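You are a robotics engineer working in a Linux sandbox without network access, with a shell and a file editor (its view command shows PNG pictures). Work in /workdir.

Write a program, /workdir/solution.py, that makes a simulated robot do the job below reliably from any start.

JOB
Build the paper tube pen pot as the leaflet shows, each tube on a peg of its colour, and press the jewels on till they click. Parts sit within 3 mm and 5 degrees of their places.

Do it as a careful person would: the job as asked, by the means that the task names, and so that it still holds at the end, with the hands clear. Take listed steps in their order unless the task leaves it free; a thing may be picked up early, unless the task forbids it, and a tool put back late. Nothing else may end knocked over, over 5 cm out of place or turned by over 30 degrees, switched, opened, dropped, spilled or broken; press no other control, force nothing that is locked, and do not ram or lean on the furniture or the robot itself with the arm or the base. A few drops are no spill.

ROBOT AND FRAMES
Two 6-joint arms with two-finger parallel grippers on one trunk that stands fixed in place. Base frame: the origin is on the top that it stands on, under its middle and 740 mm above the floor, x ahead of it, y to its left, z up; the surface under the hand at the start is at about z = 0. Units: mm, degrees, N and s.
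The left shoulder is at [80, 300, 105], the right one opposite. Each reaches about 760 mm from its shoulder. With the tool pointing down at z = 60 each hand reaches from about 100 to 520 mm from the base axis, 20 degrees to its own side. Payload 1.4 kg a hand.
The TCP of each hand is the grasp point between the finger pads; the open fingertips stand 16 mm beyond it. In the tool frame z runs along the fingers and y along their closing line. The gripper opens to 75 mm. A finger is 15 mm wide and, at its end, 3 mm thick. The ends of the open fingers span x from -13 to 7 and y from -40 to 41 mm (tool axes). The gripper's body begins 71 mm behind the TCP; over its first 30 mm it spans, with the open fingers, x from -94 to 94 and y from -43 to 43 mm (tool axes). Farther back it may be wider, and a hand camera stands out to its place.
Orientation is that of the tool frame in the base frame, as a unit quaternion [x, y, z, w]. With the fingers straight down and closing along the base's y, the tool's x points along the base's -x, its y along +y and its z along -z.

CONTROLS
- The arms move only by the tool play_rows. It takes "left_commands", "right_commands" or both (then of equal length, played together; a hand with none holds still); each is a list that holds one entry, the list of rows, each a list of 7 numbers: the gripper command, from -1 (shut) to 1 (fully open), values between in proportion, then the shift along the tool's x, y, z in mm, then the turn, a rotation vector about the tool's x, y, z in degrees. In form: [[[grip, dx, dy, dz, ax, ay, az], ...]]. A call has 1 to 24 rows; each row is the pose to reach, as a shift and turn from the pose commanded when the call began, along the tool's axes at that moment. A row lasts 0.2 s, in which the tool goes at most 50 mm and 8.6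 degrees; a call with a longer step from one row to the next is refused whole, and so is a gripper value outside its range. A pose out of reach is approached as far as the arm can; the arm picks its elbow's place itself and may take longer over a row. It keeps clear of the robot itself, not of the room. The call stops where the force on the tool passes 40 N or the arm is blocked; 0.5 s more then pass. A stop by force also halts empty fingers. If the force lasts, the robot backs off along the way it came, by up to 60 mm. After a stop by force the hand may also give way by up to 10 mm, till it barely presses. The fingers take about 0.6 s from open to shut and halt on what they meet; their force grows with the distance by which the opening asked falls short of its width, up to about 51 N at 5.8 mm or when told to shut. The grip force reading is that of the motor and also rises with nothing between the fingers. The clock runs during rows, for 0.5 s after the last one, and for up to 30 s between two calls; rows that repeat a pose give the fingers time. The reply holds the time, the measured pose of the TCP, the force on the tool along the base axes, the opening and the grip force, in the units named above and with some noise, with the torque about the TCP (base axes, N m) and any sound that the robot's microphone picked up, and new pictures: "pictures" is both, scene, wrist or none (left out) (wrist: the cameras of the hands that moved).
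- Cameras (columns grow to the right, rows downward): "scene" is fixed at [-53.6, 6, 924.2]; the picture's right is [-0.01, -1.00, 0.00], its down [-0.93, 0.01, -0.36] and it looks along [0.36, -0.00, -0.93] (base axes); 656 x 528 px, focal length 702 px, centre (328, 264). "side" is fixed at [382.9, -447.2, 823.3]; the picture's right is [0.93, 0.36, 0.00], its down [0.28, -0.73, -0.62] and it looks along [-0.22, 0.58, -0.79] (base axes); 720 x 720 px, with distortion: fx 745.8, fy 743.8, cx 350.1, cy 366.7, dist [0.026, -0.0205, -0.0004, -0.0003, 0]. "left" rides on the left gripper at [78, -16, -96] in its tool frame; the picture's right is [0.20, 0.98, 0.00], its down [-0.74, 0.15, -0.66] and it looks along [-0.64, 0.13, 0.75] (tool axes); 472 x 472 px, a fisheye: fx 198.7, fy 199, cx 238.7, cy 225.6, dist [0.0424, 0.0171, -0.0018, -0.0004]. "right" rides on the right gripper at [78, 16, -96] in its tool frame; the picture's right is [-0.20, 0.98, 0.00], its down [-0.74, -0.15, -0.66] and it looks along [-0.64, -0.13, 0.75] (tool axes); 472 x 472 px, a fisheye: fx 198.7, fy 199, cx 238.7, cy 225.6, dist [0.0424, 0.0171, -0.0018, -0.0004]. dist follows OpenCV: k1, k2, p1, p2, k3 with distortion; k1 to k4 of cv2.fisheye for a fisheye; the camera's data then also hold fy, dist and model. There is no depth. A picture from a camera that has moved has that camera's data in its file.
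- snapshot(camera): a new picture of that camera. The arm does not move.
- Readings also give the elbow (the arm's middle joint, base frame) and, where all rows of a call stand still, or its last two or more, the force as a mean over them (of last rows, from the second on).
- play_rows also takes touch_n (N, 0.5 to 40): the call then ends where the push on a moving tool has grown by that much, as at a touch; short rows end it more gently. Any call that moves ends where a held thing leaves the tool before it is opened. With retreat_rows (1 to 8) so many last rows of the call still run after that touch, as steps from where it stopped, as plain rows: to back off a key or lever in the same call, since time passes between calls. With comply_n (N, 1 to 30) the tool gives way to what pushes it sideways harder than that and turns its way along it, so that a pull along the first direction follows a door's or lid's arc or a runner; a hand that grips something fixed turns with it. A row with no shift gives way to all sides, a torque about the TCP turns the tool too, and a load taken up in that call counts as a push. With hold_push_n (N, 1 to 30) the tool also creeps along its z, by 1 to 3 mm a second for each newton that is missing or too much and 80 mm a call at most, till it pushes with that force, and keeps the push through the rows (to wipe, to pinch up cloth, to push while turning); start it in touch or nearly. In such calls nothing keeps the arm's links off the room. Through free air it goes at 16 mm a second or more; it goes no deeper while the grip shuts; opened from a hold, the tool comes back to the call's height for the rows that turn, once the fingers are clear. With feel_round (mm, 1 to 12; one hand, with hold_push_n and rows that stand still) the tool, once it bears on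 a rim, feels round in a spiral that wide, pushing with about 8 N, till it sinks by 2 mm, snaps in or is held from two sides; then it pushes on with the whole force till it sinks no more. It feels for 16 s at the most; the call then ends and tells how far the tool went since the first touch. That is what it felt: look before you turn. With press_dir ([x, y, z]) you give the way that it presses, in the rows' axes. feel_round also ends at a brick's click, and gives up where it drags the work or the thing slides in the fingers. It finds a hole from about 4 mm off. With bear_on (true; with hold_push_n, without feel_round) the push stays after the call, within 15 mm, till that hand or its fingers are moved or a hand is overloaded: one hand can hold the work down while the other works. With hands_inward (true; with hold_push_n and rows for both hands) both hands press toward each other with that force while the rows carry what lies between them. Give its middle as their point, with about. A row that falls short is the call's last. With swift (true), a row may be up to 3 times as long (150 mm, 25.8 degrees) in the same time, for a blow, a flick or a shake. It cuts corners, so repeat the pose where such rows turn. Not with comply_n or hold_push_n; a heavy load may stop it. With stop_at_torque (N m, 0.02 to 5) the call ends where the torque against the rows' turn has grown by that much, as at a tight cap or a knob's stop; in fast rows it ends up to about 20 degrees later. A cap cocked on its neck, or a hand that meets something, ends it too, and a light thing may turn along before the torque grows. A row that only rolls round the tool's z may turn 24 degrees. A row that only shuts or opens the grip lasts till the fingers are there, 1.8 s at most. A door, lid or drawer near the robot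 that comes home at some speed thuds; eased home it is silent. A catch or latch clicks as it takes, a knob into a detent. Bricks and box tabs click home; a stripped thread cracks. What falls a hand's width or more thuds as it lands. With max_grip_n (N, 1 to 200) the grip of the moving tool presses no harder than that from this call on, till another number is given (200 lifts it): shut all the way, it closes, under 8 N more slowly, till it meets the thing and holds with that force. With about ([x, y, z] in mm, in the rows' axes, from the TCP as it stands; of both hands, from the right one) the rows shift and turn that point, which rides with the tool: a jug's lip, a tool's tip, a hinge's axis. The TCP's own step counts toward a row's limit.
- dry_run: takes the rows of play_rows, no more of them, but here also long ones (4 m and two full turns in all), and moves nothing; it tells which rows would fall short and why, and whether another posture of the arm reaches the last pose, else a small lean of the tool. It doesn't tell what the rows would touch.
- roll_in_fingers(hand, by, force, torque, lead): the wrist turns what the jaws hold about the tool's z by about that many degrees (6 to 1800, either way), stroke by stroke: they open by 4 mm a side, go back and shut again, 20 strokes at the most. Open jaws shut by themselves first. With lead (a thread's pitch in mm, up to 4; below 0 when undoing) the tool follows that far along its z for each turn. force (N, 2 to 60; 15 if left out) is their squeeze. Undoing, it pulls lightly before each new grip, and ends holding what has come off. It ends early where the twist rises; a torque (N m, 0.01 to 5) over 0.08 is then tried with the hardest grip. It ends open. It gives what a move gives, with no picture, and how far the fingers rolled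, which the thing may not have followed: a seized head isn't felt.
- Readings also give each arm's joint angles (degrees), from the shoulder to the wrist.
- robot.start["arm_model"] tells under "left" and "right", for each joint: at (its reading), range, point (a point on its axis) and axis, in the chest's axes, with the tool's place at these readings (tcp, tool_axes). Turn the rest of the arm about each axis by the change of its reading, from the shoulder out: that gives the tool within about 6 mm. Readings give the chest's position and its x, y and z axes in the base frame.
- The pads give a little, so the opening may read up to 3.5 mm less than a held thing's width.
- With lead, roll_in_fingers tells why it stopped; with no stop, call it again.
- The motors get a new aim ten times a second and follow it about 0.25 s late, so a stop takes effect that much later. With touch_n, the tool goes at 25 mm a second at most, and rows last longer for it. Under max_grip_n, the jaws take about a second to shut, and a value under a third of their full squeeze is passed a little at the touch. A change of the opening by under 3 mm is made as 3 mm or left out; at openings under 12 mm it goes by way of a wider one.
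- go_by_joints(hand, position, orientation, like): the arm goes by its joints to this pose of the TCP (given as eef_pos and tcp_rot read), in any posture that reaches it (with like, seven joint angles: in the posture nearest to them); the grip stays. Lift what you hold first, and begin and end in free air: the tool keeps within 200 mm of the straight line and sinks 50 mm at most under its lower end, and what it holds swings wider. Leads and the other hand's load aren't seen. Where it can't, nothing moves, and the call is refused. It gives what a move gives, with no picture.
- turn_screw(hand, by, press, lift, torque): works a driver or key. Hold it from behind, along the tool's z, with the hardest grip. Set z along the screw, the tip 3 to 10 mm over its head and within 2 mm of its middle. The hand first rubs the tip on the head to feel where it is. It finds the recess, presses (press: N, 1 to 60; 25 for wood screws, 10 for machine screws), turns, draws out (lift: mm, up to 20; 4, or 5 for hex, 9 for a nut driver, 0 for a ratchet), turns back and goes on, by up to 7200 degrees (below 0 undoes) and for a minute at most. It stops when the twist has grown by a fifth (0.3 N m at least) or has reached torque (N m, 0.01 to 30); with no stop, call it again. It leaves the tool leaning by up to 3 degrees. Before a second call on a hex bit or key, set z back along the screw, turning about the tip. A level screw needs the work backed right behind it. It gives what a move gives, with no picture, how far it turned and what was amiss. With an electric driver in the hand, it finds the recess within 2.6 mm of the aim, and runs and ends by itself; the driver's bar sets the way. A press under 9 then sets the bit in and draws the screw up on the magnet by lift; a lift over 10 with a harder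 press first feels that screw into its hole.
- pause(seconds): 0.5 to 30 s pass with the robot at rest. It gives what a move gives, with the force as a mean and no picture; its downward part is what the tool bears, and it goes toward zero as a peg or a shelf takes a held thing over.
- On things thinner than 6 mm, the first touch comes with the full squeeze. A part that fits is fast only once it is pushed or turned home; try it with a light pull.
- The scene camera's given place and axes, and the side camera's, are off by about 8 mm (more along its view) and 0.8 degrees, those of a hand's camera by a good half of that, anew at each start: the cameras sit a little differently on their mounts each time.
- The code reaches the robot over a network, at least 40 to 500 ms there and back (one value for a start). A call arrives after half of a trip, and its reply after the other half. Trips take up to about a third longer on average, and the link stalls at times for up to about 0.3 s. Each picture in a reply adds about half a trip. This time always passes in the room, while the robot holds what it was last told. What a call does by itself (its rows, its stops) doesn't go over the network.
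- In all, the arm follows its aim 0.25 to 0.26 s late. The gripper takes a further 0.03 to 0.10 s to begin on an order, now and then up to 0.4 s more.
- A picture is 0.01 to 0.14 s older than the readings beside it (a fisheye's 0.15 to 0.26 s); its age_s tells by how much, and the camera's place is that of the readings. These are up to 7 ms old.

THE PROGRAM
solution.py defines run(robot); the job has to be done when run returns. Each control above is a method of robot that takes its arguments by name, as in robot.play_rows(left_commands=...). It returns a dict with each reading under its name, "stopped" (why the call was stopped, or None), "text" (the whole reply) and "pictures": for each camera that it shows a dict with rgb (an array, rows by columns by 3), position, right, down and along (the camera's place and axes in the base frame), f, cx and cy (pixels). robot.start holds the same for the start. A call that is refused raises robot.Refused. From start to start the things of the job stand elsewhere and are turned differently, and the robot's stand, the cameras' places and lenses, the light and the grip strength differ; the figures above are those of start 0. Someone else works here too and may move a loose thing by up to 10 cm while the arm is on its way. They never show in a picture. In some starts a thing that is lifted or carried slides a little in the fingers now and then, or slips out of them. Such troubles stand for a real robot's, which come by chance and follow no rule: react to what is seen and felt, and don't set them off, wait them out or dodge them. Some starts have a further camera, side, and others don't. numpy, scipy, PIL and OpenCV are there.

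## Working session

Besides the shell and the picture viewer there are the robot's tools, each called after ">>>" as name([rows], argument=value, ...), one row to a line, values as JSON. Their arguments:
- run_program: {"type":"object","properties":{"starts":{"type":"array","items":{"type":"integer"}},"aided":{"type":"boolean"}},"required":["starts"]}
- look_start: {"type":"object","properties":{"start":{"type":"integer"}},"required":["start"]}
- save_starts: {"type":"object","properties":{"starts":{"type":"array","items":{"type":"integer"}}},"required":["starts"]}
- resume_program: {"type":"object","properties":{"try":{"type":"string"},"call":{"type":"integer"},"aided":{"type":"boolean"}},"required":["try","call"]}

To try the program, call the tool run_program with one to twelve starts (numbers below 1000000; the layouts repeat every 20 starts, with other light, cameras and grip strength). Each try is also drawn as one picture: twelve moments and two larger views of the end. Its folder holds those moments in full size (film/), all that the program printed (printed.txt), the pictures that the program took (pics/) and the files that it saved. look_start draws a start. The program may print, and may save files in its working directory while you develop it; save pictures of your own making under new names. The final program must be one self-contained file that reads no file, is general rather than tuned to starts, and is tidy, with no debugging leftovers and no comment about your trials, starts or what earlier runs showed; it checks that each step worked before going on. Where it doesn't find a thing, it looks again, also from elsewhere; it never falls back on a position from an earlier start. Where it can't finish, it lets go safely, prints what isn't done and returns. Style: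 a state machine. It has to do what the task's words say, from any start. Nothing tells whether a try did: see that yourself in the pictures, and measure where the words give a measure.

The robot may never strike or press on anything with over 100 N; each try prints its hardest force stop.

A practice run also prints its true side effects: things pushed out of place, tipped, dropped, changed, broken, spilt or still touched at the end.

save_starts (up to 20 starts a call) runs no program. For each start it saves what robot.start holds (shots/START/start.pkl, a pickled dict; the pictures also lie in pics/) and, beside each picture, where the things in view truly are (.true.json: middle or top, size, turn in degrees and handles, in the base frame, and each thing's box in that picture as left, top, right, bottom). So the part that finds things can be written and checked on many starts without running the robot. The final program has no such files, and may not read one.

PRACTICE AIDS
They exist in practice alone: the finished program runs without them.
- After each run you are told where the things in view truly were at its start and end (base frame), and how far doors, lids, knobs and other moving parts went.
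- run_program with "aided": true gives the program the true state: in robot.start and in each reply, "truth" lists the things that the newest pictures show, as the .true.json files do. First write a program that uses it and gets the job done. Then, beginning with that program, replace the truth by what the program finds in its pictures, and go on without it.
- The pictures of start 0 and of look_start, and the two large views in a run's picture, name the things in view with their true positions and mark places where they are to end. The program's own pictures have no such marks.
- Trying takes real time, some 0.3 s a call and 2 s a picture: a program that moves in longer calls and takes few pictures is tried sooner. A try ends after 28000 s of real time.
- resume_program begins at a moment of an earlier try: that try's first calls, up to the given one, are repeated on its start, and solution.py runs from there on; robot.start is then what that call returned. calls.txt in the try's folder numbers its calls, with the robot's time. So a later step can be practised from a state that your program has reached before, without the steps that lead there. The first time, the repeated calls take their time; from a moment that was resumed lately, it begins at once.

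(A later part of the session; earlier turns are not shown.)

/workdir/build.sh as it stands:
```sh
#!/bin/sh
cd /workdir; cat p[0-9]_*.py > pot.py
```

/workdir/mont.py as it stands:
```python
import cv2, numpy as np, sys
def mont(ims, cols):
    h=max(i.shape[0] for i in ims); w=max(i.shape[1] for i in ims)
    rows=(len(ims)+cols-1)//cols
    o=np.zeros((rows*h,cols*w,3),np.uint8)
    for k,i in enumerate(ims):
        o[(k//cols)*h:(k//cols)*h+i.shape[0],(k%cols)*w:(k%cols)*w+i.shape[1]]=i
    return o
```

```bash
cd /workdir && sed -n 300,570p p7_states.py; cat ex3.py; cat solution.py; cat t16.py dbg.py
```

```text
    def survey(self):
        """Calibrate the hands' cameras and find the kit."""
        views = []
        for arm in self.arms:
            views += self.calibrate(arm, 30.0 * bool(self.failures))
            self.park(arm)
        views += self.overview()
        self.base = find_base(views)
        if self.base is None:
            raise Trouble("the pot's base isn't seen")
        self.identify(views)
        self.fixtures += [post(t.spot, t.spot, 7, MAT_Z + 30) for t in self.some(Tube)]
        for card in self.some(Divider):
            self.fixtures += [post(*apply(card.pose, [[x, -18, 0], [x, 18, 0]]), 4, MAT_Z + 22) for x in (-4, 4)]
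        return self.choose

    def search(self):
        """Look for the loose parts anew."""
        views, self.plan = [], None
        for arm in sorted(self.arms, key=lambda a: length(a.tool[:2, 3])):
            self.park(self.other(arm))
            views += [arm.see(view) for view in self.look_over(arm, 30.0)]
            self.park(arm)
        views += self.overview()
        refit(self.base, views, 3, self.posts([self.base]))
        self.identify(views)
        return self.choose

    def choose(self):
        """Pick the next part, the arm and the grip."""
        if not self.steps_left():
            return self.finish
        kind, colour, seats = self.steps_left()[0]
        parts = [part for part in self.some(kind) if part.colour == colour and not part.placed]
        last, self.plan = self.plan and self.plan.arm, None
        if not parts:
            raise Trouble(f"no {kind.name} for this step is seen")
        plans = [self.weigh(arm, parts, seats) for arm in self.arms]
        if last and min(p.cost for p in plans) > 5:
            self.park(last)
            plans = [self.weigh(arm, parts, seats) for arm in self.arms]
        plan = min(plans, key=lambda p: p.cost + 1.0 * (p.arm is not last))
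        if not np.isfinite(plan.cost) and kind is Jewel and self.failures < self.PATIENCE:
            self.failures += 1
            plan = min((self.weigh_tight(arm, part) for arm in self.arms for part in parts), key=lambda p: p.cost)
        if not np.isfinite(plan.cost):
            raise Trouble(f"no arm can bring a {kind.name} to its place")
        self.park(self.other(plan.arm))
        self.plan = plan
        return self.approach

    def approach(self):
        """Bring the open fingers over the part."""
        plan = self.plan
        arm, part = plan.arm, plan.part
        top = 45 if plan.seat is not None else 62 if isinstance(part, Tube) else part.lift[-1]
        self.travel(arm, plan.over(top), self.space(arm, max(arm.opening, plan.opening)), opening=plan.opening)
        views = [arm.see()]
        self.resight(part, views)

        def above(view):
            if view:
                self.resight(part, views + [view])
            return plan.over(height)

        for height, within in ((70, 2.0), (30, 1.0), (15, 0.8)) if plan.tight else ((30, 2.0),):
            self.settle(arm, above, within, speed=25, **{"touch_n": 10} if plan.tight else {})
        return self.grasp

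    def grasp(self):
        """Close the fingers on the part, and lift it unless it is only to be set right in its seat."""
        plan = self.plan
        arm, part, posts = plan.arm, plan.part, self.posts([plan.part])

        def onto(view):
            if view and rate(part, view, posts) < 0.3:
                raise Trouble(f"the {part.name} isn't between the fingers")
            return plan.over(0)

        self.settle(arm, onto, 1.2, speed=8, touch_n=10)
        arm.play([], opening=0, rest=3, max_grip_n=part.squeeze)
        view, arm.clicked = arm.see(), False
        if not self.holds():
            raise Trouble(f"the fingers missed the {part.name}")
        refit(part, [view], 3, posts)
        plan.hold = Hold(part, view, posts)
        plan.held = plan.hold.pose
        if plan.seat is not None:
            return self.fitting()
        plan.home = part.pose
        arm.go([shifted(arm.tool, plan.over(h)[:3, 3] - plan.over(0)[:3, 3]) for h in part.lift[1:]], speed=20)
        self.watch(arm.see())
        return self.put_down if plan.tight else self.carry

    def carry(self):
        """Bring the part over the free seat that suits the arm best."""
        plan = self.plan
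        part, seats, held = plan.part, self.free_seats(), plan.held
        if plan.slid and part.regrip and self.failures < 3:
            raise Trouble(f"the {part.name} slid in the fingers")
        costs = self.put_costs(plan.arm, [part], seats, spun(part.turns) @ inverse(held))
        if not np.isfinite(costs.min()):
            raise Trouble(f"the {part.name} sits too askew in the fingers")
        s, t = np.unravel_index(costs.argmin(), costs.shape)
        plan.seat, plan.turn, hold = seats[s], part.turns[t], plan.hold
        view = self.bring(part.drop[-1], 7 * isinstance(part, Tube))
        refit(self.base, [view], 1, self.posts([self.base]))
        return self.fitting() if plan.hold is hold else self.carry

    def fitting(self):
        return {Tube: self.slip_on, Rim: self.lay_on, Divider: self.slide_in, Jewel: self.press_on}[type(self.plan.part)]

    def slip_on(self):
        """Slip the tube over its peg, far enough for the peg to guide it home."""
        if self.height() > 60:
            self.hover(100, 7, 3.0)
            self.hover(50, 7, 4.0)
        for offset in np.vstack([np.zeros((2, 3)), circle(2, 0, 3)]):
            self.hover(41, 0, 1.2, offset)
            if self.sink(20, offset=offset) < 27:
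                if self.plan.tries:
                    self.sink(10, offset=offset)
                return self.release
        raise Trouble("the tube doesn't go on its peg")

    def lay_on(self):
        """Lay the rim on the tubes, its collar between them."""
        self.hover(13)
        for _ in range(4):
            self.hover(3)
            self.sink(-1.5)
            miss = gap(self.plan.part.pose, self.target())
            if length(miss[:3] * [1, 1, 0.7]) < 1.4 and length(miss[3:]) < 2:
                return self.release
        raise Trouble("the rim doesn't sit on the tubes")

    def slide_in(self):
        """Slide the divider down through the rim into its slot."""
        for along in (0, 0, 2.5, -2.5):
            offset = along * self.base.pose[:3, 1]
            if self.height() > 45:
                self.hover(106, offset=offset)
                self.sink(36, 10, 5, offset)
            if self.height() < 45:
                self.hover(35, offset=offset)
                if self.sink(-1, offset=offset) < 13:
                    return self.release
        raise Trouble("the divider doesn't go in")

    def press_on(self):
        """Set the jewel on its stud, feeling for it along the camera's line of sight, and press till it clicks."""
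        arm = self.plan.arm
        self.hover(15, within=1.5)
        ahead = unit(-arm.tool[:3, 0] * [1, 1, 0])
        for along in (0, 0, 1.4, -1.4, 0, 2.8, -2.8):
            self.hover(7.5, within=0.6, offset=along * ahead)
            if self.sink(0, 4, 2, along * ahead) < 2.6:
                self.press(arm)
            if arm.clicked:
                return self.true_up
        raise Trouble("the jewel doesn't click on")

    def true_up(self):
        """The jewel is fast on the rim: by it, set the rim right on the tubes."""
        plan, rim = self.plan, self.filled[Rim, 0]
        for _ in range(4):
            ours, stud = ((p - rim.spot) @ [1, 1j, 0] for p in (plan.part.spot, rim.studs()[plan.seat]))
            rim.pose = rim.pose @ spun(np.angle(ours / stud, deg=True))
            miss = gap(rim.pose, self.seat_pose(Rim, 0)) * [1, 1, 0, 0, 0, 0]
            miss[5] = wrap(np.angle((self.base.pose[:2, 0] @ [1, 1j]) / (rim.pose[:2, 0] @ [1, 1j]), deg=True), 90)
            if length(miss[:2]) < 1.2 and abs(miss[5]) < 1.5:
                break
            righted = nudged(rim.pose, miss)
            plan.arm.go([righted @ inverse(rim.pose) @ plan.arm.tool], speed=2, touch_n=8)
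            rim.pose = righted
            self.look(plan.arm.see())
        return self.release

    def release(self):
        self.let_go()
        return self.check

    def check(self):
        """See that the part is in its place, from up to three sides; if it is a little off, take hold of it again."""
        plan = self.plan
        arm, part, views = plan.arm, plan.part, [plan.arm.see()]
        while True:
            quality, right = self.find_placed(views)
            if quality > 0.55 and right and len(views) > isinstance(part, Divider):
                part.placed, self.filled[type(part), plan.seat] = True, part
                self.failures, self.shunned = 0, []
                return self.choose
            if len(views) == 3 or not self.peer(arm, part.spot, shun=views):
                break
            views.append(arm.see())
        if quality > 0.55 and plan.tries < 3:
            plan.tries += 1
            return self.approach
        raise Trouble(f"the {part.name} isn't in its place")

    def put_down(self):
        """Set the part down where it was taken from, or a jewel where there is room."""
        plan = self.plan
        arm, part, plan.seat = plan.arm, plan.part, None
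        homes = self.roomy_spots(part) if isinstance(part, Jewel) else plan.home[None]
        tools = homes[:, None] @ spun(part.turns) @ inverse(plan.held)
        costs = line_cost(self.space(arm, part.width + 13, [part]), tools, part.lift)
        h, t = np.unravel_index((costs + length(tools[..., :2, 3] - [130, 0]) / 150).argmin(), costs.shape)
        plan.home, plan.turn = homes[h], part.turns[t]
        if np.isfinite(costs.min()):
            self.bring(part.lift[-1])
            self.hover(40, within=1.5)
            self.sink(-2, 5)
        else:
            plan.held = inverse(plan.grip)
            self.travel(arm, self.tool_for(part.lift[-1]), self.space(arm, None, [part]))
            arm.go([self.tool_for(0)], speed=8, touch_n=5)
        self.let_go()
        part.pose = self.target()
        return self.choose if self.failures <= self.PATIENCE else self.finish

    def recover(self):
        """After trouble: try again with the part that is held, or else look for the parts anew."""
        plan = self.plan
        if plan is None:
            return self.search if self.base else self.survey if self.arms else self.begin
        arm, part = plan.arm, plan.part
        if plan.hold and self.holds():
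            if isinstance(part, Jewel) and arm.clicked:
                return self.release
            self.shunned.append(arm.tool)
            plan.tries += 1
            self.rise(arm)
            self.watch(arm.see())
            anew = plan.tight or plan.tries > 2 or (plan.slid and part.regrip and self.failures < 3)
            return self.put_down if anew else self.carry
        self.shunned.append(part.pose @ plan.grip)
        arm.play([], opening=plan.opening, rest=2, look=False)
        plan.hold = plan.held = None
        self.rise(arm)
        return self.search

    def give_up(self):
        plan = self.plan
        if plan and plan.hold and self.holds() and not plan.arm.clicked:
            self.rise(plan.arm)
            return self.put_down
        return self.finish

    def finish(self):
        """Leave the work with empty hands."""
        plan = self.plan
        if plan and plan.arm.grip < 0:
            plan.arm.go([shifted(plan.arm.tool, (MAT_Z + 10 - plan.arm.tool[2, 3]) * UP)], speed=8, touch_n=4)
            self.let_go()
            self.rise(plan.arm)
        for arm in sorted(self.arms, key=lambda a: -length(a.tool[:2, 3])):
            self.park(arm)
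        return self.report

    def report(self):
        left = [f"{len(seats)} {colour + ' ' if colour else ''}{kind.name}" for kind, colour, seats in self.steps_left()
                ] if self.base else ["everything"]
        print(f"Not done: {', '.join(left)} ({self.trouble})." if left else "The pen pot is built.")


def run(robot):
    job = Job(robot)
    job.work(job.begin)
from pot import *
import pot, pickle, time, traceback
np.set_printoptions(suppress=True,linewidth=220,precision=1)
LOG=[]; OUT=[]; J=[None]; T=[0]; N=[0]; SNAP={}; MOVES=[]; STATE=['']; T0=time.process_time()
def say(*a): OUT.append(f'{T[0]:.0f}s #{N[0]} '+' '.join(map(str,a)))
def keep(tag,v,*extra):
    w=copy.copy(v); w.rgb=cv2.imencode('.png',v.rgb.astype(np.uint8))[1]; w.smooth=w.logs=None; w.call=N[0]; LOG.append((tag,w,None,None)+extra)
def dump():
    say('cpu',round(time.process_time()-T0))
    pickle.dump(LOG,open('log.pkl','wb')); pickle.dump(SNAP,open('snap.pkl','wb')); pickle.dump(MOVES,open('moves.pkl','wb')); open('out.txt','w').write('\n'.join(OUT)+'\n')
class P(pickle.Pickler):
    def persistent_id(self,o):
        if o is ROBOT[0]: return 'robot'
        if isinstance(o,dict) and 'rgb' in o: return 'picture'
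class U(pickle.Unpickler):
    def persistent_load(self,k): return ROBOT[0] if k=='robot' else None
ROBOT=[None]
def snap(j,state):
    import io
    b=io.BytesIO(); P(b).dump(j); SNAP[N[0]]=(state,b.getvalue())
def restore(robot,folder,call):
    import io
    ROBOT[0]=robot
    state,b=pickle.load(open(f'/workdir/runs/{folder}/snap.pkl','rb'))[call]
    j=U(io.BytesIO(b)).load(); J[0]=j; N[0]=call
    return j,state
def spy(robot):
    ROBOT[0]=robot
    play,shot=robot.play_rows,robot.snapshot
    def f(**k):
        r=play(**k); T[0]=r['time_s']; N[0]+=1
        x=[l[:150] for l in r['text'].split('\n') if not l.startswith(('left_','right_','chest','time','left joints','right joints','head pan','stops so far'))]
        n='left' if 'left_commands' in k else 'right'
        MOVES.append((N[0],STATE[0],n,k,{a:b for a,b in r.items() if a!='pictures'}))
        if x or STATE[0]=='press_on' and k['pictures']=='none': say('   TEXT',x,r[n+'_contact_force'])
        return r
    def g(**k):
        N[0]+=1; return shot(**k)
    robot.play_rows,robot.snapshot=f,g
    see=Arm.see
    def s(self,*a,**k):
        v=see(self,*a,**k); j=J[0]; p=j.plan
        v.read=self.read; v.arm=self.name
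        keep(STATE[0],v,copy.deepcopy((j.base,j.parts,j.fixtures)),j.parts.index(p.part) if p and p.part in j.parts else None,p and p.held)
        if not v.sure: say('   grid lost',len(LOG)-1)
        return v
    Arm.see=s
    sc=Cell.overview
    def s2(self):
        vs=sc(self); j=J[0]
        for v in vs: keep('scene',v,copy.deepcopy((j.base,j.parts,j.fixtures)),None,None)
        return vs
    Cell.overview=s2
    def wrapm(name,after,cls=Handling):
        old=getattr(cls,name)
        def g(self,*a,**k):
            pre=self.plan and self.plan.held
            r=old(self,*a,**k); after(self,pre,r,a); return r
        setattr(cls,name,g)
    sl=Hold.slide
    def sl2(self,view,posts):
        r=sl(self,view,posts); GAIN[0]=r[1]; return r
    Hold.slide=sl2
    def aw(j,pre,r,a):
        p=j.plan; st=j.target()
        say(f'    watch v{len(LOG)-1} d={gap(pre,p.held)} gain={GAIN[0]:.2f}{" SLID" if p.slid else ""} op={p.arm.opening} off={p.part.spot-st[:3,3]} tilt={p.part.tilt:.1f} F={p.arm.reading("contact_force")}')
    wrapm('watch',aw)
    def ar(j,pre,r,a): say('      rim',gap(j.seat_pose(Rim,0),j.filled[Rim,0].pose),'off',j.plan.part.spot-j.seat_pose(Jewel,j.plan.seat)[:3,3])
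    wrapm('follow_rim',ar)
    def ap(j,pre,r,a): say(f'  placed v{len(LOG)-1}',gap(j.target(),j.plan.part.pose),round(r[0],2),r[1])
    wrapm('find_placed',ap)
    for name in [n for n in STATES if hasattr(Job,n)]:
        def mk(name):
            old=getattr(Job,name)
            def g(self):
                STATE[0]=name
                if name in SNAPS: snap(self,name)
                if name in HOOK: HOOK[name](self)
                try: r=old(self)
                except Exception as e:
                    say('TROUBLE in',name,repr(e),f'v{len(LOG)-1}'); raise
                p=self.plan
                if name in ('survey','search'): say(name,[(x.name[0],x.colour and x.colour[0]) for x in self.parts if x.name!='tube'],len(self.some(Tube)),f'v{len(LOG)-1}')
                if name=='choose' and p and r==self.approach:
                    t=p.part.pose@p.grip; c=self.space(p.arm)._polar(t)
                    say(f'CHOOSE {p.arm.name} {p.part.colour or ""} {p.part.name} at {p.part.spot[:2]} cost {p.cost:.1f} rel {c[3]:.0f} pitch {-c[4]:.0f}')
                if name=='carry': say(f'  carry seat {p.seat} turn {p.turn}')
                if name in ('put_down','recover','give_up'): say('STATE',name,'->',r.__name__)
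                return r
            g.__name__=name
            setattr(Job,name,g)
        mk(name)
    init=Job.__init__
    def i2(self,*a,**k): J[0]=self; self.plan=None; init(self,*a,**k)
    Job.__init__=i2
GAIN=[0]; HOOK={}
STATES=('begin','survey','choose','approach','grasp','carry','slip_on','lay_on','slide_in','press_on','release','check','finish','recover','search','true_up','inspect','give_up','put_down','report')
SNAPS=('choose','search','recover','lay_on','slide_in','press_on','inspect','carry','finish')
def dev(robot,go):
    spy(robot)
    try: go(robot)
    except Exception: say(traceback.format_exc()[-900:]); print(traceback.format_exc()[-120:])
    finally: dump()
def resume(robot,folder,call):
    j,state=restore(robot,folder,call); j.work(getattr(j,state))
import sys
sys.path.insert(0,'/workdir')
from ex3 import *
def run(robot):
    dev(robot,pot.run)
import sys
from dbg import *
from pot import *
run=sys.argv[1]; idx=list(map(int,sys.argv[2].split(','))); sc=int(sys.argv[3]) if len(sys.argv)>3 else 2
w=int(sys.argv[4]) if len(sys.argv)>4 else 500
L=loadlog(f'runs/{run}/log.pkl'); ims=[]
for i in idx:
    v=L[i]; (base,parts,fx),k,held=v.extra
    ps=[p for p in parts if p.placed and p.name in('rim',)]
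    c=None
    if k is not None:
        p=parts[k]
        if held is not None: p.pose=v.tool@held
        ps=[p]+[q for q in ps if q is not p]
    if v.tool is not None: c=apply(v.tool,[0,0,25])
    elif not ps: ps=parts
    v.tag=f'{i} {v.tag}'
    ims.append(show(v,ps,c,sc,w))
n=3 if len(ims)>4 else 2
while len(ims)%n: ims.append(ims[0]*0)
save('v/a.png',np.vstack([np.hstack(ims[i:i+n]) for i in range(0,len(ims),n)]))
import cv2, json, pickle, numpy as np
from mont import mont
np.set_printoptions(suppress=True,linewidth=200,precision=2)
def load(f):
    d=json.load(open(f+'.json')); d['rgb']=cv2.imread(f+'.png')[...,::-1].copy(); return d
def save(f,rgb): cv2.imwrite(f,np.ascontiguousarray(np.clip(rgb,0,255).astype(np.uint8)[...,::-1]))
def big(v,sc=2,gam=.75): return (255*(np.clip(cv2.resize(v.rgb,None,fx=sc,fy=sc,interpolation=cv2.INTER_CUBIC),0,255)/255)**gam).astype(np.uint8)
def dots(im,uv,col,sc=2,r=0):
    for p in np.reshape(uv,(-1,2)):
        if np.isfinite(p).all() and abs(p).max()<3000: cv2.circle(im,tuple(np.round((p+.5)*sc-.5).astype(int).tolist()),r,col,-1 if r==0 else 1)
def ortho(v,u0,u1,v0,v1,z,res):
    X,Y=np.meshgrid(np.arange(u1,u0,-res),np.arange(v1,v0,-res),indexing='ij')
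    uv=v.project(np.stack([X,Y,np.full(X.shape,z,float)],-1)).astype(np.float32)
    return np.clip(cv2.remap(v.rgb,uv[...,0],uv[...,1],cv2.INTER_CUBIC),0,255).astype(np.uint8)
def label(im,t): cv2.putText(im,str(t),(5,20),0,.6,(255,0,0),2); return im
def start(s): return pickle.load(open(f'/workdir/shots/{s}/start.pkl','rb'))
def truth(s):
    import glob; th={}
    for f in glob.glob(f'/workdir/shots/{s}/pics/*.true.json'):
        for t in json.load(open(f))['things']: th[(t['name'],tuple(t['centre']))]=t
    return list(th.values())
def tri(obs):
    A=np.zeros((3,3));b=np.zeros(3);R=[]
    for v,p in obs:
        d=v.own_rays(np.array(p,float))@v.pose[:3,:3].T; P=np.eye(3)-np.outer(d,d); A+=P; b+=P@v.eye; R.append((P,v.eye))
    x=np.linalg.solve(A,b); return x,[round(float(np.linalg.norm(P@(x-e))),1) for P,e in R]
def loadlog(f):
    import pot
    L=pickle.load(open(f,'rb')); out=[]
    for l in L:
        v=l[1]; v.rgb=(v.rgb if v.rgb.ndim==3 else cv2.imdecode(v.rgb,1)).astype(np.float32); v.smooth=cv2.GaussianBlur(v.rgb,(0,0),.6); v.logs=np.log(v.smooth+12)
        if not hasattr(v,'tool'): v.tool,v.opening,v.sure=l[2],l[3],True
        v.tag=l[0]; v.extra=l[4:] ; out.append(v)
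    return out
def scene(s):
    import pot
    v=pot.View(start(s)['pictures']['scene']); m,e=pot.find_mat(v); return v.at(e),m
def show(v,parts,c=None,sc=4,w=500,posts=(),gam=.7):
    import pot
    im=big(v,sc,gam)
    for p in parts:
        pts,_=pot.contour(p,p.pose,v,posts); dots(im,v.project(pot.apply(p.pose,pts)),(0,255,0),sc,1)
        if p.name=='rim': dots(im,v.project(p.studs()+[0,0,2]),(255,0,0),sc,2)
    if c is None: c=pot.apply(parts[0].pose,parts[0].balls[:,:3]).mean(0) if hasattr(parts[0],'balls') else parts[0].spot
    p=(v.project(c)*sc).astype(int); x0=np.clip(p[0]-w//2,0,max(0,im.shape[1]-w)); y0=np.clip(p[1]-w//2,0,max(0,im.shape[0]-w))
    return label(im[y0:y0+w,x0:x0+w].copy(),getattr(v,'tag',''))
def plot(series,xr,yr,w=300,h=220,title=''):
    im=np.full((h,w,3),255,np.uint8)
    f=lambda x,y:(int((x-xr[0])/(xr[1]-xr[0])*w),int(h-(y-yr[0])/(yr[1]-yr[0])*h))
    cv2.line(im,f(xr[0],0),f(xr[1],0),(180,180,180)); cv2.line(im,f(0,yr[0]),f(0,yr[1]),(180,180,180)); cv2.rectangle(im,(0,0),(w-1,h-1),(0,0,0))
    for (X,Y),c in zip(series,[(220,0,0),(0,0,220),(0,150,0),(200,120,0)]*5):
        for x,y in zip(X,Y):
            if np.isfinite(x+y): cv2.circle(im,f(np.clip(x,*xr),np.clip(y,*yr)),2,c,-1)
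    cv2.putText(im,title,(3,14),0,.45,(0,0,0)); return im
def rd(r,n):
    import pot
    return pot.pose(r[n+'_eef_pos'],pot.Rotation.from_quat(r[n+'_tcp_rot']).as_matrix())
class Lazy:
    def __init__(s,f): s.L=pickle.load(open(f,'rb'))
    def __len__(s): return len(s.L)
    def __getitem__(s,i):
        import copy
        l=s.L[i]; v=copy.copy(l[1]); v.rgb=cv2.imdecode(v.rgb,1).astype(np.float32); v.smooth=cv2.GaussianBlur(v.rgb,(0,0),.6); v.logs=np.log(v.smooth+12)
        v.tag=l[0]; v.extra=copy.deepcopy(l[4:]); return v
def loadlog(f):
    import pot
    return Lazy(f)
```

```bash
cd /workdir && ./build.sh && cp solution.py dev_solution.py && cp pot.py solution.py && grep -nE "TROUBLE|STATE|SLID|grid lost|thud|CHOOSE|TEXT" runs/019_start68/out.txt | tail -80
```

```text
252:936s #400     watch v358 d=[ 0. -0.  0.  0.  0.  0.] gain=0.00 SLID op=2.1 off=[-0.3  0.9  6.6] tilt=0.5 F=[-0.5, -1.0, -0.2]
253:940s #402 STATE put_down -> choose
254:940s #402 CHOOSE right  divider at [120.4   0.2] cost 4.7 rel 33 pitch 54
256:953s #409 TROUBLE in carry Trouble('the right arm was stopped on its way: the arm fell short') v364
257:953s #409     watch v365 d=[  7.4  -0.2 -23.    0.8  12.8   0.7] gain=0.17 SLID op=2.5 off=[ 32.6 -16.8 125.4] tilt=11.9 F=[3.8, 1.0, 1.1]
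258:953s #409 STATE recover -> carry
259:955s #410 TROUBLE in carry Trouble('the right arm was stopped on its way: the arm fell short') v365
260:956s #411     watch v366 d=[-8.4  0.3 17.2 -0.8 -9.7 -0.3] gain=0.27 SLID op=2.3 off=[-35.2   6.7 120.2] tilt=9.6 F=[-1.2, 0.0, -0.7]
261:956s #411 STATE recover -> carry
262:958s #412     watch v367 d=[ 0. -0. -0. -0. -0.  0.] gain=0.00 SLID op=2.3 off=[  1.   -2.3 109.6] tilt=0.6 F=[0.3, -0.3, -0.4]
264:959s #413     watch v368 d=[ 0.3  0.3 -0.3 -0.1  0.2  0.1] gain=0.00 SLID op=2.3 off=[ -0.8  -1.2 104.4] tilt=0.5 F=[0.7, 0.0, 0.8]
265:960s #414     watch v369 d=[-0.3 -0.3  0.3  0.1 -0.2 -0.1] gain=0.00 SLID op=2.3 off=[  0.    0.4 106.2] tilt=0.2 F=[0.1, 0.3, 0.0]
266:964s #415     watch v370 d=[-0.   0.4  0.1 -0.3 -0.  -0. ] gain=0.00 SLID op=2.3 off=[ 2.   0.4 38.8] tilt=0.7 F=[-1.3, -1.3, 1.2]
267:965s #416     watch v371 d=[ 0.  -0.4 -0.1  0.3  0.   0. ] gain=0.00 SLID op=2.3 off=[ 2.7  1.6 38.4] tilt=0.9 F=[-0.9, -1.2, 3.5]
268:966s #417     watch v372 d=[ 0.  0.  0. -0. -0.  0.] gain=0.00 SLID op=2.3 off=[ 2.2  3.1 38.4] tilt=0.9 F=[-0.7, -0.7, 5.8]
269:968s #418     watch v373 d=[ 0. -0. -0.  0.  0.  0.] gain=0.00 SLID op=2.3 off=[ 2.3  4.2 38.2] tilt=1.0 F=[-0.5, -1.7, 6.6]
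270:969s #419     watch v374 d=[-0.  0.  0. -0. -0. -0.] gain=0.00 SLID op=2.3 off=[ 2.3  4.7 38. ] tilt=1.0 F=[-0.2, 0.4, 5.7]
271:970s #420     watch v375 d=[ 0.  0.  0.  0. -0.  0.] gain=0.00 SLID op=2.3 off=[ 2.2  4.6 38.2] tilt=1.2 F=[0.7, 0.6, 7.3]
272:972s #421    TEXT ["stopped in row 5 (right hand): the force on the tool changed by as much as was asked; the commanded pose now lies on the row's line, as far along as t"] [-0.9, -0.6, -0.3]
273:972s #421     watch v376 d=[-0.  0.  0. -0.  0. -0.] gain=0.03 SLID op=2.3 off=[ 3.1 13.3 38. ] tilt=3.7 F=[-0.9, -0.6, -0.3]
274:973s #422     watch v377 d=[ 0.2 -0.4 -0.3 -0.1  0.1 -0.3] gain=0.00 SLID op=2.3 off=[ 2.6  3.6 38.6] tilt=0.9 F=[-1.3, -0.1, 1.1]
275:974s #423     watch v378 d=[ 0. -0. -0.  0.  0. -0.] gain=0.00 SLID op=2.3 off=[ 2.5  3.6 38.6] tilt=0.9 F=[0.0, 0.0, 0.5]
276:975s #424     watch v379 d=[ 0.  -0.1 -0.   0.1  0.  -0. ] gain=0.02 SLID op=2.3 off=[ 2.4  3.2 38.5] tilt=1.0 F=[-0.6, -0.3, 3.3]
277:977s #425     watch v380 d=[-0.   0.1  0.1  0.  -0.   0. ] gain=0.00 SLID op=2.3 off=[ 2.3  3.3 38.3] tilt=1.1 F=[-0.5, -2.2, 5.5]
278:978s #426     watch v381 d=[ 0.  -0.1 -0.   0.   0.  -0. ] gain=0.01 SLID op=2.3 off=[ 2.4  3.4 38.3] tilt=0.8 F=[1.0, 0.1, 6.8]
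279:979s #427    TEXT ["stopped in row 2 (right hand): the force on the tool changed by as much as was asked; the commanded pose now lies on the row's line, as far along as t"] [-0.7, -1.0, -0.5]
280:979s #427     watch v382 d=[ 0.1 -0.  -0.1 -0.   0.1 -0.1] gain=0.00 SLID op=2.3 off=[ 3.8  6.2 40.7] tilt=1.7 F=[-0.7, -1.0, -0.5]
281:980s #428     watch v383 d=[-0.1  0.   0.1  0.  -0.1  0.1] gain=0.00 SLID op=2.3 off=[ 2.7  4.1 38.6] tilt=0.8 F=[-0.1, 0.5, 2.0]
282:982s #429     watch v384 d=[-0.   0.1  0.1  0.  -0.   0. ] gain=0.00 SLID op=2.3 off=[ 2.5  4.6 38.6] tilt=0.8 F=[-1.0, -3.0, 4.9]
283:983s #430     watch v385 d=[ 0. -0. -0.  0.  0. -0.] gain=0.00 SLID op=2.3 off=[ 2.7  5.2 38.5] tilt=0.7 F=[0.3, -1.1, 5.3]
284:984s #431     watch v386 d=[ 0.  -0.1 -0.1 -0.   0.  -0. ] gain=0.00 SLID op=2.3 off=[ 2.8  6.  38.5] tilt=1.0 F=[-0.6, -2.5, 6.2]
285:985s #432     watch v387 d=[-0.   0.1  0.1 -0.  -0.   0.1] gain=0.00 SLID op=2.3 off=[ 2.7  7.  38. ] tilt=1.0 F=[-0.3, -2.1, 7.8]
286:987s #433    TEXT ["stopped in row 4 (right hand): the force on the tool changed by as much as was asked; the commanded pose now lies on the row's line, as far along as t"] [-0.3, -0.6, 0.4]
287:987s #433     watch v388 d=[ 0.  -0.  -0.  -0.1  0.  -0. ] gain=0.01 SLID op=2.3 off=[ 5.6 16.3 43.1] tilt=3.6 F=[-0.3, -0.6, 0.4]
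288:988s #434 TROUBLE in slide_in Trouble('the right hand was stopped: the arm fell short') v388
289:990s #435     watch v389 d=[ 10.2   0.6 -16.6   0.    9.3   0.1] gain=0.20 SLID op=2.3 off=[ -3.5 -23.1 109.2] tilt=10.6 F=[-0.5, -0.3, -0.6]
290:990s #435 STATE recover -> put_down
291:994s #436     watch v390 d=[-0.  0. -0. -0.  0. -0.] gain=0.00 SLID op=2.3 off=[ 0.9 -1.1 56. ] tilt=0.3 F=[-0.5, -0.5, -0.1]
292:996s #437     watch v391 d=[ 0. -0.  0.  0. -0.  0.] gain=0.00 SLID op=2.3 off=[-0.7 -2.4 41.2] tilt=0.3 F=[-0.8, -0.1, -0.5]
293:997s #438     watch v392 d=[ 0. -0. -0.  0.  0.  0.] gain=0.00 SLID op=2.3 off=[ 0.4 -1.2 37.7] tilt=0.3 F=[-0.9, -0.4, -1.2]
294:999s #439     watch v393 d=[-0.  0.  0. -0.  0. -0.] gain=0.00 SLID op=2.3 off=[ 0.9  1.1 40.6] tilt=0.3 F=[0.6, 0.2, 1.0]
295:1002s #440    TEXT ["stopped in row 11 (right hand): the force on the tool changed by as much as was asked; the commanded pose now lies on the row's line, as far along as "] [-0.5, 0.0, -0.6]
296:1002s #440     watch v394 d=[-0.2  0.4  0.5 -0.1 -0.3  0.2] gain=0.00 SLID op=2.3 off=[-1.   2.7  7.7] tilt=1.0 F=[-0.5, 0.0, -0.6]
297:1005s #442 STATE put_down -> choose
298:1010s #443 CHOOSE right  divider at [120.1   0.2] cost 7.1 rel 33 pitch 54
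306:1038s #456    TEXT ["stopped in row 4 (right hand): the force on the tool changed by as much as was asked; the commanded pose now lies on the row's line, as far along as t"] [0.6, -0.3, 0.4]
313:1046s #462    TEXT ["stopped in row 4 (right hand): the force on the tool changed by as much as was asked; the commanded pose now lies on the row's line, as far along as t"] [-0.4, 0.3, 1.0]
320:1053s #468    TEXT ["stopped in row 4 (right hand): the force on the tool changed by as much as was asked; the commanded pose now lies on the row's line, as far along as t"] [0.1, -0.6, -1.4]
324:1058s #471    TEXT ["stopped in row 5 (right hand): the force on the tool changed by as much as was asked; the commanded pose now lies on the row's line, as far along as t"] [-0.9, -2.3, -1.1]
326:1058s #471 TROUBLE in slide_in Trouble("the divider doesn't go in") v422
328:1060s #472 STATE recover -> carry
339:1075s #482    TEXT ["stopped in row 4 (right hand): the force on the tool changed by as much as was asked; the commanded pose now lies on the row's line, as far along as t"] [-0.3, 0.3, 0.3]
344:1080s #486    TEXT ["stopped in row 5 (right hand): the force on the tool changed by as much as was asked; the commanded pose now lies on the row's line, as far along as t"] [0.0, -0.9, -0.1]
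348:1084s #489    TEXT ["stopped in row 4 (right hand): the force on the tool changed by as much as was asked; the commanded pose now lies on the row's line, as far along as t"] [0.0, -0.8, -0.4]
352:1088s #492    TEXT ["stopped in row 5 (right hand): the force on the tool changed by as much as was asked; the commanded pose now lies on the row's line, as far along as t"] [-0.4, -0.3, -1.8]
354:1088s #492 TROUBLE in slide_in Trouble("the divider doesn't go in") v443
356:1090s #493 STATE recover -> carry
363:1101s #499    TEXT ["stopped in row 5 (right hand): the force on the tool changed by as much as was asked; the commanded pose now lies on the row's line, as far along as t"] [-0.5, -0.3, 0.0]
369:1107s #504    TEXT ["stopped in row 4 (right hand): the force on the tool changed by as much as was asked; the commanded pose now lies on the row's line, as far along as t"] [-0.5, -1.0, 0.0]
373:1112s #507    TEXT ["stopped in row 6 (right hand): the force on the tool changed by as much as was asked; the commanded pose now lies on the row's line, as far along as t"] [-0.4, -0.1, 0.7]
380:1120s #513    TEXT ["stopped in row 5 (right hand): the force on the tool changed by as much as was asked; the commanded pose now lies on the row's line, as far along as t"] [-0.4, -0.2, 0.5]
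382:1120s #513 TROUBLE in slide_in Trouble("the divider doesn't go in") v464
384:1122s #514 STATE recover -> put_down
387:1129s #517    TEXT ["stopped in row 12 (right hand): the force on the tool changed by as much as was asked; the commanded pose now lies on the row's line, as far along as "] [-0.6, -0.4, -1.4]
389:1133s #519 STATE put_down -> choose
390:1138s #520 CHOOSE right  divider at [118.8   0.2] cost 12.9 rel 33 pitch 54
403:1169s #536    TEXT ["stopped in row 4 (right hand): the force on the tool changed by as much as was asked; the commanded pose now lies on the row's line, as far along as t"] [-0.7, -1.0, -0.9]
407:1173s #539    TEXT ["stopped in row 3 (right hand): the force on the tool changed by as much as was asked; the commanded pose now lies on the row's line, as far along as t"] [-0.1, -1.2, -1.0]
412:1178s #543    TEXT ["stopped in row 4 (right hand): the force on the tool changed by as much as was asked; the commanded pose now lies on the row's line, as far along as t"] [-0.2, 0.2, 0.4]
416:1183s #546    TEXT ["stopped in row 4 (right hand): the force on the tool changed by as much as was asked; the commanded pose now lies on the row's line, as far along as t"] [0.1, -0.4, 0.1]
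418:1183s #546 TROUBLE in slide_in Trouble("the divider doesn't go in") v494
420:1185s #547 STATE recover -> carry
429:1198s #555    TEXT ["stopped in row 4 (right hand): the force on the tool changed by as much as was asked; the commanded pose now lies on the row's line, as far along as t"] [-0.8, -0.9, -0.8]
432:1201s #557    TEXT ["stopped in row 5 (right hand): the force on the tool changed by as much as was asked; the commanded pose now lies on the row's line, as far along as t"] [-0.2, -0.7, -0.6]
436:1205s #560    TEXT ["stopped in row 5 (right hand): the force on the tool changed by as much as was asked; the commanded pose now lies on the row's line, as far along as t"] [-1.7, -0.5, 0.1]
443:1213s #566    TEXT ["stopped in row 5 (right hand): the force on the tool changed by as much as was asked; the commanded pose now lies on the row's line, as far along as t"] [-1.6, -0.7, -0.4]
445:1213s #566 TROUBLE in slide_in Trouble("the divider doesn't go in") v514
446:1215s #567 STATE give_up -> put_down
450:1226s #572 STATE put_down -> finish
451:1233s #573    TEXT ["stopped in row 19 (right hand): the force on the tool changed by as much as was asked; the commanded pose now lies on the row's line, as far along as "] [-0.7, -0.9, 0.3]
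```

>>> run_program(starts=[83])

```text
start 83: the program ran to its end; ended at 719 s after 301 calls; force stops 0; side effects: none; picture: runs/020_start83/film.png
truly, at the start (base frame, mm): gold paper tube middle [304.0, 315.0, 53.0], turned -90.0 degrees; black paper tube middle [249.0, 262.0, 53.0], turned -90.0 degrees; purple paper tube middle [249.0, -21.0, 53.0], turned -90.0 degrees; purple paper tube middle [304.0, 368.0, 53.0], turned -90.0 degrees; black paper tube middle [304.0, -21.0, 53.0], turned -90.0 degrees; gold paper tube middle [249.0, 368.0, 53.0], turned -90.0 degrees; gold paper tube middle [249.0, 32.0, 53.0], turned -90.0 degrees; black paper tube middle [249.0, -74.0, 53.0], turned -90.0 degrees; purple paper tube middle [304.0, -74.0, 53.0], turned -90.0 degrees; purple paper tube middle [249.0, 315.0, 53.0], turned -90.0 degrees; black paper tube middle [304.0, 262.0, 53.0], turned -90.0 degrees; gold paper tube middle [304.0, 32.0, 53.0], turned -90.0 degrees; glitter rim middle [439.0, 259.0, 20.0], turned -132.0 degrees; pot divider middle [409.0, 147.0, 68.0], turned -90.0 degrees; red jewel middle [499.0, 72.0, 16.0], turned -172.0 degrees; red jewel middle [451.0, 122.0, 16.0], turned -67.0 degrees
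truly, at the end (base frame, mm): gold paper tube middle [277.0, 186.0, 67.0], turned -120.0 degrees; black paper tube middle [259.0, 176.0, 67.0], turned -90.0 degrees; purple paper tube middle [248.0, 136.0, 67.0], turned -45.0 degrees; purple paper tube middle [326.0, 157.0, 67.0], turned -165.0 degrees; black paper tube middle [258.0, 118.0, 67.0], turned -75.0 degrees; gold paper tube middle [298.0, 186.0, 67.0], turned -119.0 degrees; gold paper tube middle [298.0, 108.0, 67.0], turned -15.0 degrees; black paper tube middle [316.0, 119.0, 67.0], turned -16.0 degrees; purple paper tube middle [326.0, 137.0, 67.0], turned -136.0 degrees; purple paper tube middle [248.0, 158.0, 67.0], turned 151.0 degrees; black paper tube middle [316.0, 175.0, 67.0], turned -104.0 degrees; gold paper tube middle [277.0, 108.0, 67.0], turned -89.0 degrees; glitter rim middle [286.0, 147.0, 115.0], turned 178.0 degrees; pot divider middle [287.0, 147.0, 82.0], turned -90.0 degrees; red jewel middle [259.0, 175.0, 130.0], turned -159.0 degrees; red jewel middle [313.0, 118.0, 130.0], turned -70.0 degrees
The pen pot is built.
```

```bash
cd /workdir && cp dev_solution.py solution.py && sed -n '215,250p;298,327p' runs/019_start68/out.txt | cut -c1-200; python3 t16.py 019_start68 400,404,406,407,413,422 2 500
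```

```text
892s #370     watch v328 d=[-0.   0.2  0.  -0.2 -0.  -0. ] gain=0.02 op=2.1 off=[  0.7  -0.5 106. ] tilt=0.2 F=[0.0, -0.6, 0.3]
896s #371     watch v329 d=[-0.4 -0.8  0.4  0.1 -0.2 -0.5] gain=0.06 op=2.1 off=[ 1.  -1.9 37. ] tilt=0.7 F=[-0.4, -0.6, 5.0]
897s #372     watch v330 d=[ 0.  -0.1 -0.1  0.1  0.   0. ] gain=0.06 op=2.1 off=[ 1.4  0.2 37. ] tilt=0.5 F=[-0.6, -1.7, 5.7]
898s #373     watch v331 d=[-0.   0.2 -0.  -0.1 -0.  -0. ] gain=0.03 op=2.1 off=[ 1.9  1.7 36.9] tilt=0.7 F=[-0.7, -2.6, 7.7]
899s #374     watch v332 d=[ 0.  -0.3  0.   0.1 -0.  -0. ] gain=0.04 op=2.1 off=[ 1.7  2.5 37. ] tilt=0.5 F=[-0.6, -3.2, 7.2]
900s #375     watch v333 d=[ 0.  -0.  -0.1 -0.   0.  -0. ] gain=0.02 op=2.1 off=[ 1.7  3.1 36.9] tilt=0.6 F=[0.0, -1.5, 7.2]
902s #376     watch v334 d=[-0.  -0.   0.1  0.1 -0.   0. ] gain=0.03 op=2.1 off=[ 1.8  3.7 36.9] tilt=0.9 F=[-0.6, -1.4, 7.2]
903s #377    TEXT ["stopped in row 3 (right hand): the force on the tool changed by as much as was asked; the commanded pose now lies on the row's line, as far along as t"] [-0.6, -1.1, -0.4]
903s #377     watch v335 d=[-0.   0.2  0.  -0.1 -0.  -0. ] gain=0.05 op=2.1 off=[ 2.5  7.  38. ] tilt=1.8 F=[-0.6, -1.1, -0.4]
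904s #378     watch v336 d=[ 0.  -0.2 -0.1  0.1  0.   0. ] gain=0.05 op=2.1 off=[ 1.5  3.8 37.3] tilt=0.9 F=[0.3, -1.0, 0.3]
905s #379     watch v337 d=[ 0.1 -0.1 -0.1 -0.   0.1 -0.1] gain=0.07 op=2.1 off=[ 1.4  3.5 37.5] tilt=0.7 F=[0.4, 0.0, 3.3]
906s #380     watch v338 d=[ 0. -0.  0. -0. -0. -0.] gain=0.08 op=2.1 off=[ 1.4  3.6 37.4] tilt=0.8 F=[0.4, -0.2, 4.5]
908s #381     watch v339 d=[ 0.  -0.1 -0.   0.1  0.  -0. ] gain=0.07 op=2.1 off=[ 1.5  3.6 37.3] tilt=0.8 F=[-0.1, 1.3, 4.7]
909s #382     watch v340 d=[-0.   0.1  0.  -0.  -0.   0. ] gain=0.07 op=2.1 off=[ 1.4  3.7 37.2] tilt=0.7 F=[-0.3, 0.6, 4.3]
910s #383    TEXT ["stopped in row 3 (right hand): the force on the tool changed by as much as was asked; the commanded pose now lies on the row's line, as far along as t"] [-1.4, -1.8, -0.1]
910s #383     watch v341 d=[-0.   0.2  0.1 -0.1 -0.1  0. ] gain=0.08 op=2.1 off=[ 3.2  7.2 39.9] tilt=1.9 F=[-1.4, -1.8, -0.1]
911s #384     watch v342 d=[ 0.  -0.1 -0.1  0.1  0.1 -0. ] gain=0.04 op=2.1 off=[ 2.2  4.7 37.7] tilt=0.3 F=[0.2, 0.1, 5.7]
913s #385     watch v343 d=[-0.   0.   0.1 -0.  -0.1  0. ] gain=0.04 op=2.1 off=[ 2.3  5.3 37.3] tilt=0.8 F=[-0.3, -1.0, 3.4]
914s #386     watch v344 d=[ 0.  0. -0. -0.  0. -0.] gain=0.06 op=2.1 off=[ 2.3  5.5 37.2] tilt=0.8 F=[-0.3, -0.3, 4.9]
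915s #387     watch v345 d=[ 0.  -0.  -0.   0.1  0.   0. ] gain=0.07 op=2.1 off=[ 2.4  5.8 37.3] tilt=0.9 F=[-0.4, -0.1, 6.4]
916s #388     watch v346 d=[ 0. -0. -0. -0. -0. -0.] gain=0.10 op=2.1 off=[ 2.2  6.  37.1] tilt=0.7 F=[0.0, -0.5, 5.3]
918s #389    TEXT ["stopped in row 3 (right hand): the force on the tool changed by as much as was asked; the commanded pose now lies on the row's line, as far along as t"] [-0.8, -0.7, -0.6]
918s #389     watch v347 d=[-0.   0.1  0.  -0.1 -0.   0. ] gain=0.12 op=2.1 off=[ 3.6  8.8 38.8] tilt=1.6 F=[-0.8, -0.7, -0.6]
919s #390     watch v348 d=[ 0.1 -0.3 -0.1  0.3  0.1 -0.1] gain=0.06 op=2.1 off=[ 2.5  4.4 37.5] tilt=1.3 F=[0.6, 1.6, 2.3]
920s #391     watch v349 d=[-0.   0.1 -0.   0.  -0.   0.1] gain=0.05 op=2.1 off=[ 2.   3.6 37.6] tilt=1.2 F=[0.7, 2.9, 0.8]
921s #392     watch v350 d=[ 0.  -0.1  0.   0.1 -0.  -0. ] gain=0.08 op=2.1 off=[ 1.7  2.6 37.7] tilt=1.0 F=[1.3, 2.1, -0.5]
922s #393     watch v351 d=[ 0. -0. -0.  0.  0.  0.] gain=0.10 op=2.1 off=[ 1.5  2.3 37.6] tilt=0.9 F=[-0.3, 3.9, -0.8]
924s #394     watch v352 d=[ 0. -0. -0.  0.  0. -0.] gain=0.08 op=2.1 off=[ 1.4  2.5 37.6] tilt=1.0 F=[1.2, 5.0, 0.8]
925s #395    TEXT ["stopped in row 3 (right hand): the force on the tool changed by as much as was asked; the commanded pose now lies on the row's line, as far along as t"] [-0.6, -0.6, -0.5]
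925s #395     watch v353 d=[-0.1  0.2  0.1 -0.1 -0.1  0.1] gain=0.13 op=2.1 off=[ 3.   7.6 40.6] tilt=2.7 F=[-0.6, -0.6, -0.5]
925s #395 TROUBLE in slide_in Trouble("the divider doesn't go in") v353
927s #396     watch v354 d=[ 10.8   1.5 -14.3  -0.2   7.4   0.4] gain=0.13 SLID op=2.1 off=[  0.5 -14.9 106. ] tilt=5.9 F=[-0.8, -1.2, -1.3]
927s #396 STATE recover -> put_down
931s #397     watch v355 d=[-0. -0. -0. -0.  0. -0.] gain=0.00 SLID op=2.1 off=[ 7.7 -5.7 46.1] tilt=1.3 F=[-1.5, -0.7, -0.4]
932s #398     watch v356 d=[ 0.  0.  0.  0. -0.  0.] gain=0.00 SLID op=2.1 off=[-0.2 -2.7 37.6] tilt=0.5 F=[0.3, 1.1, 0.6]
933s #399     watch v357 d=[-0.  0.  0. -0.  0.  0.] gain=0.00 SLID op=2.1 off=[ 0.4  0.6 42.4] tilt=0.3 F=[-1.5, -1.4, -0.4]
1010s #443 CHOOSE right  divider at [120.1   0.2] cost 7.1 rel 33 pitch 54
1026s #450     watch v401 d=[-0.6 -0.1  0.4 -0.  -0.3 -0.1] gain=0.00 op=2.3 off=[ 0.8  1.  54.8] tilt=0.5 F=[-0.4, -0.6, -0.3]
1029s #451     watch v402 d=[ 0.6  0.1 -0.4  0.   0.3  0.1] gain=0.00 op=2.3 off=[ -2.2  -1.8 107.5] tilt=0.7 F=[1.1, 0.2, 0.0]
1029s #451   carry seat 0 turn 0.0
1030s #452     watch v403 d=[-0.  0.  0. -0.  0. -0.] gain=0.00 op=2.3 off=[ -1.4  -0.8 105.6] tilt=0.2 F=[-0.7, -0.1, -0.4]
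1031s #453     watch v404 d=[ 0. -0. -0.  0. -0.  0.] gain=0.00 op=2.3 off=[ -0.    0.3 106. ] tilt=0.2 F=[0.4, -0.6, 0.4]
1035s #454     watch v405 d=[-0.  0.  0. -0. -0.  0.] gain=0.03 op=2.3 off=[ 1.   0.4 34.6] tilt=0.1 F=[0.7, 0.3, 0.5]
1037s #455     watch v406 d=[-0. -0. -0.  0.  0. -0.] gain=0.03 op=2.3 off=[ 0.7 -0.2 34.1] tilt=0.1 F=[0.8, 1.2, -0.2]
1038s #456    TEXT ["stopped in row 4 (right hand): the force on the tool changed by as much as was asked; the commanded pose now lies on the row's line, as far along as t"] [0.6, -0.3, 0.4]
1038s #456     watch v407 d=[-0.1  0.4 -0.4 -0.2  0.1  0. ] gain=0.00 op=2.3 off=[ 0.   0.3 31. ] tilt=0.1 F=[0.6, -0.3, 0.4]
1039s #457     watch v408 d=[-0.1  0.1  0.1  0.  -0.1  0.1] gain=0.01 op=2.3 off=[ 1.2 -1.9 32.8] tilt=0.4 F=[0.1, 0.0, -0.4]
1040s #458     watch v409 d=[ 0.2 -0.3 -0.2  0.   0.1 -0.2] gain=0.03 op=2.3 off=[ 0.4 -1.6 34.6] tilt=0.2 F=[-0.5, 0.8, -0.4]
1042s #459     watch v410 d=[ 0.  -0.1 -0.1  0.   0.1 -0.1] gain=0.00 op=2.3 off=[-0.6  0.2 36.1] tilt=0.1 F=[-0.9, -0.1, 0.3]
1043s #460     watch v411 d=[-0.  -0.1 -0.   0.1  0.  -0. ] gain=0.00 op=2.3 off=[-0.3  0.7 35.8] tilt=0.1 F=[0.3, 0.1, 0.8]
1044s #461     watch v412 d=[ 0.   0.1  0.  -0.   0.   0. ] gain=0.00 op=2.3 off=[-0.8 -0.1 34.9] tilt=0.1 F=[0.0, 0.1, -0.6]
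1046s #462    TEXT ["stopped in row 4 (right hand): the force on the tool changed by as much as was asked; the commanded pose now lies on the row's line, as far along as t"] [-0.4, 0.3, 1.0]
1046s #462     watch v413 d=[-0.1  0.5  0.1 -0.3 -0.1  0.1] gain=0.04 op=2.3 off=[-1.6  2.5 29.6] tilt=0.8 F=[-0.4, 0.3, 1.0]
1047s #463     watch v414 d=[ 0.1 -0.2  0.2  0.1 -0.  -0.1] gain=0.01 op=2.3 off=[ 2.3  0.3 34.4] tilt=0.4 F=[0.2, 0.1, -1.2]
1048s #464     watch v415 d=[-0.  -0.4  0.3  0.3 -0.1  0.1] gain=0.00 op=2.3 off=[ 0.9  2.4 34. ] tilt=0.3 F=[-0.6, -0.8, 0.6]
1049s #465     watch v416 d=[-0.  0.  0.  0.  0. -0.] gain=0.02 op=2.3 off=[-1.3  2.5 33.5] tilt=0.2 F=[-0.2, 1.4, 0.6]
1051s #466     watch v417 d=[ 0. -0.  0.  0. -0. -0.] gain=0.00 op=2.3 off=[-1.3  2.6 34.9] tilt=0.2 F=[0.1, -0.5, -0.2]
1052s #467     watch v418 d=[ 0.  0.  0. -0. -0.  0.] gain=0.00 op=2.3 off=[ 0.4  2.9 36.1] tilt=0.4 F=[-1.0, 0.1, 0.3]
1053s #468    TEXT ["stopped in row 4 (right hand): the force on the tool changed by as much as was asked; the commanded pose now lies on the row's line, as far along as t"] [0.1, -0.6, -1.4]
1053s #468     watch v419 d=[ 0.1  0.2 -0.4 -0.2  0.2 -0.1] gain=0.02 op=2.3 off=[ 0.6  3.2 30. ] tilt=0.4 F=[0.1, -0.6, -1.4]
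1055s #469     watch v420 d=[-0.1 -0.2  0.4  0.2 -0.2  0.1] gain=0.00 op=2.3 off=[ 0.5 -1.9 33.6] tilt=0.2 F=[0.3, 0.1, -1.3]
1056s #470     watch v421 d=[ 0. -0. -0.  0. -0.  0.] gain=0.03 op=2.3 off=[-0.5 -3.5 34.5] tilt=0.2 F=[-0.6, -0.4, -1.1]
1058s #471    TEXT ["stopped in row 5 (right hand): the force on the tool changed by as much as was asked; the commanded pose now lies on the row's line, as far along as t"] [-0.9, -2.3, -1.1]
1058s #471     watch v422 d=[ 0.   0.4 -0.  -0.5 -0.  -0.1] gain=0.00 op=2.3 off=[-1.8 -1.6 29.4] tilt=0.3 F=[-0.9, -2.3, -1.1]
1058s #471 TROUBLE in slide_in Trouble("the divider doesn't go in") v422
1060s #472     watch v423 d=[ 0.  -0.8 -0.2  0.3  0.2 -0.4] gain=0.00 op=2.3 off=[ -1.4  -5.3 116.9] tilt=0.3 F=[-0.2, -0.9, -1.3]
```

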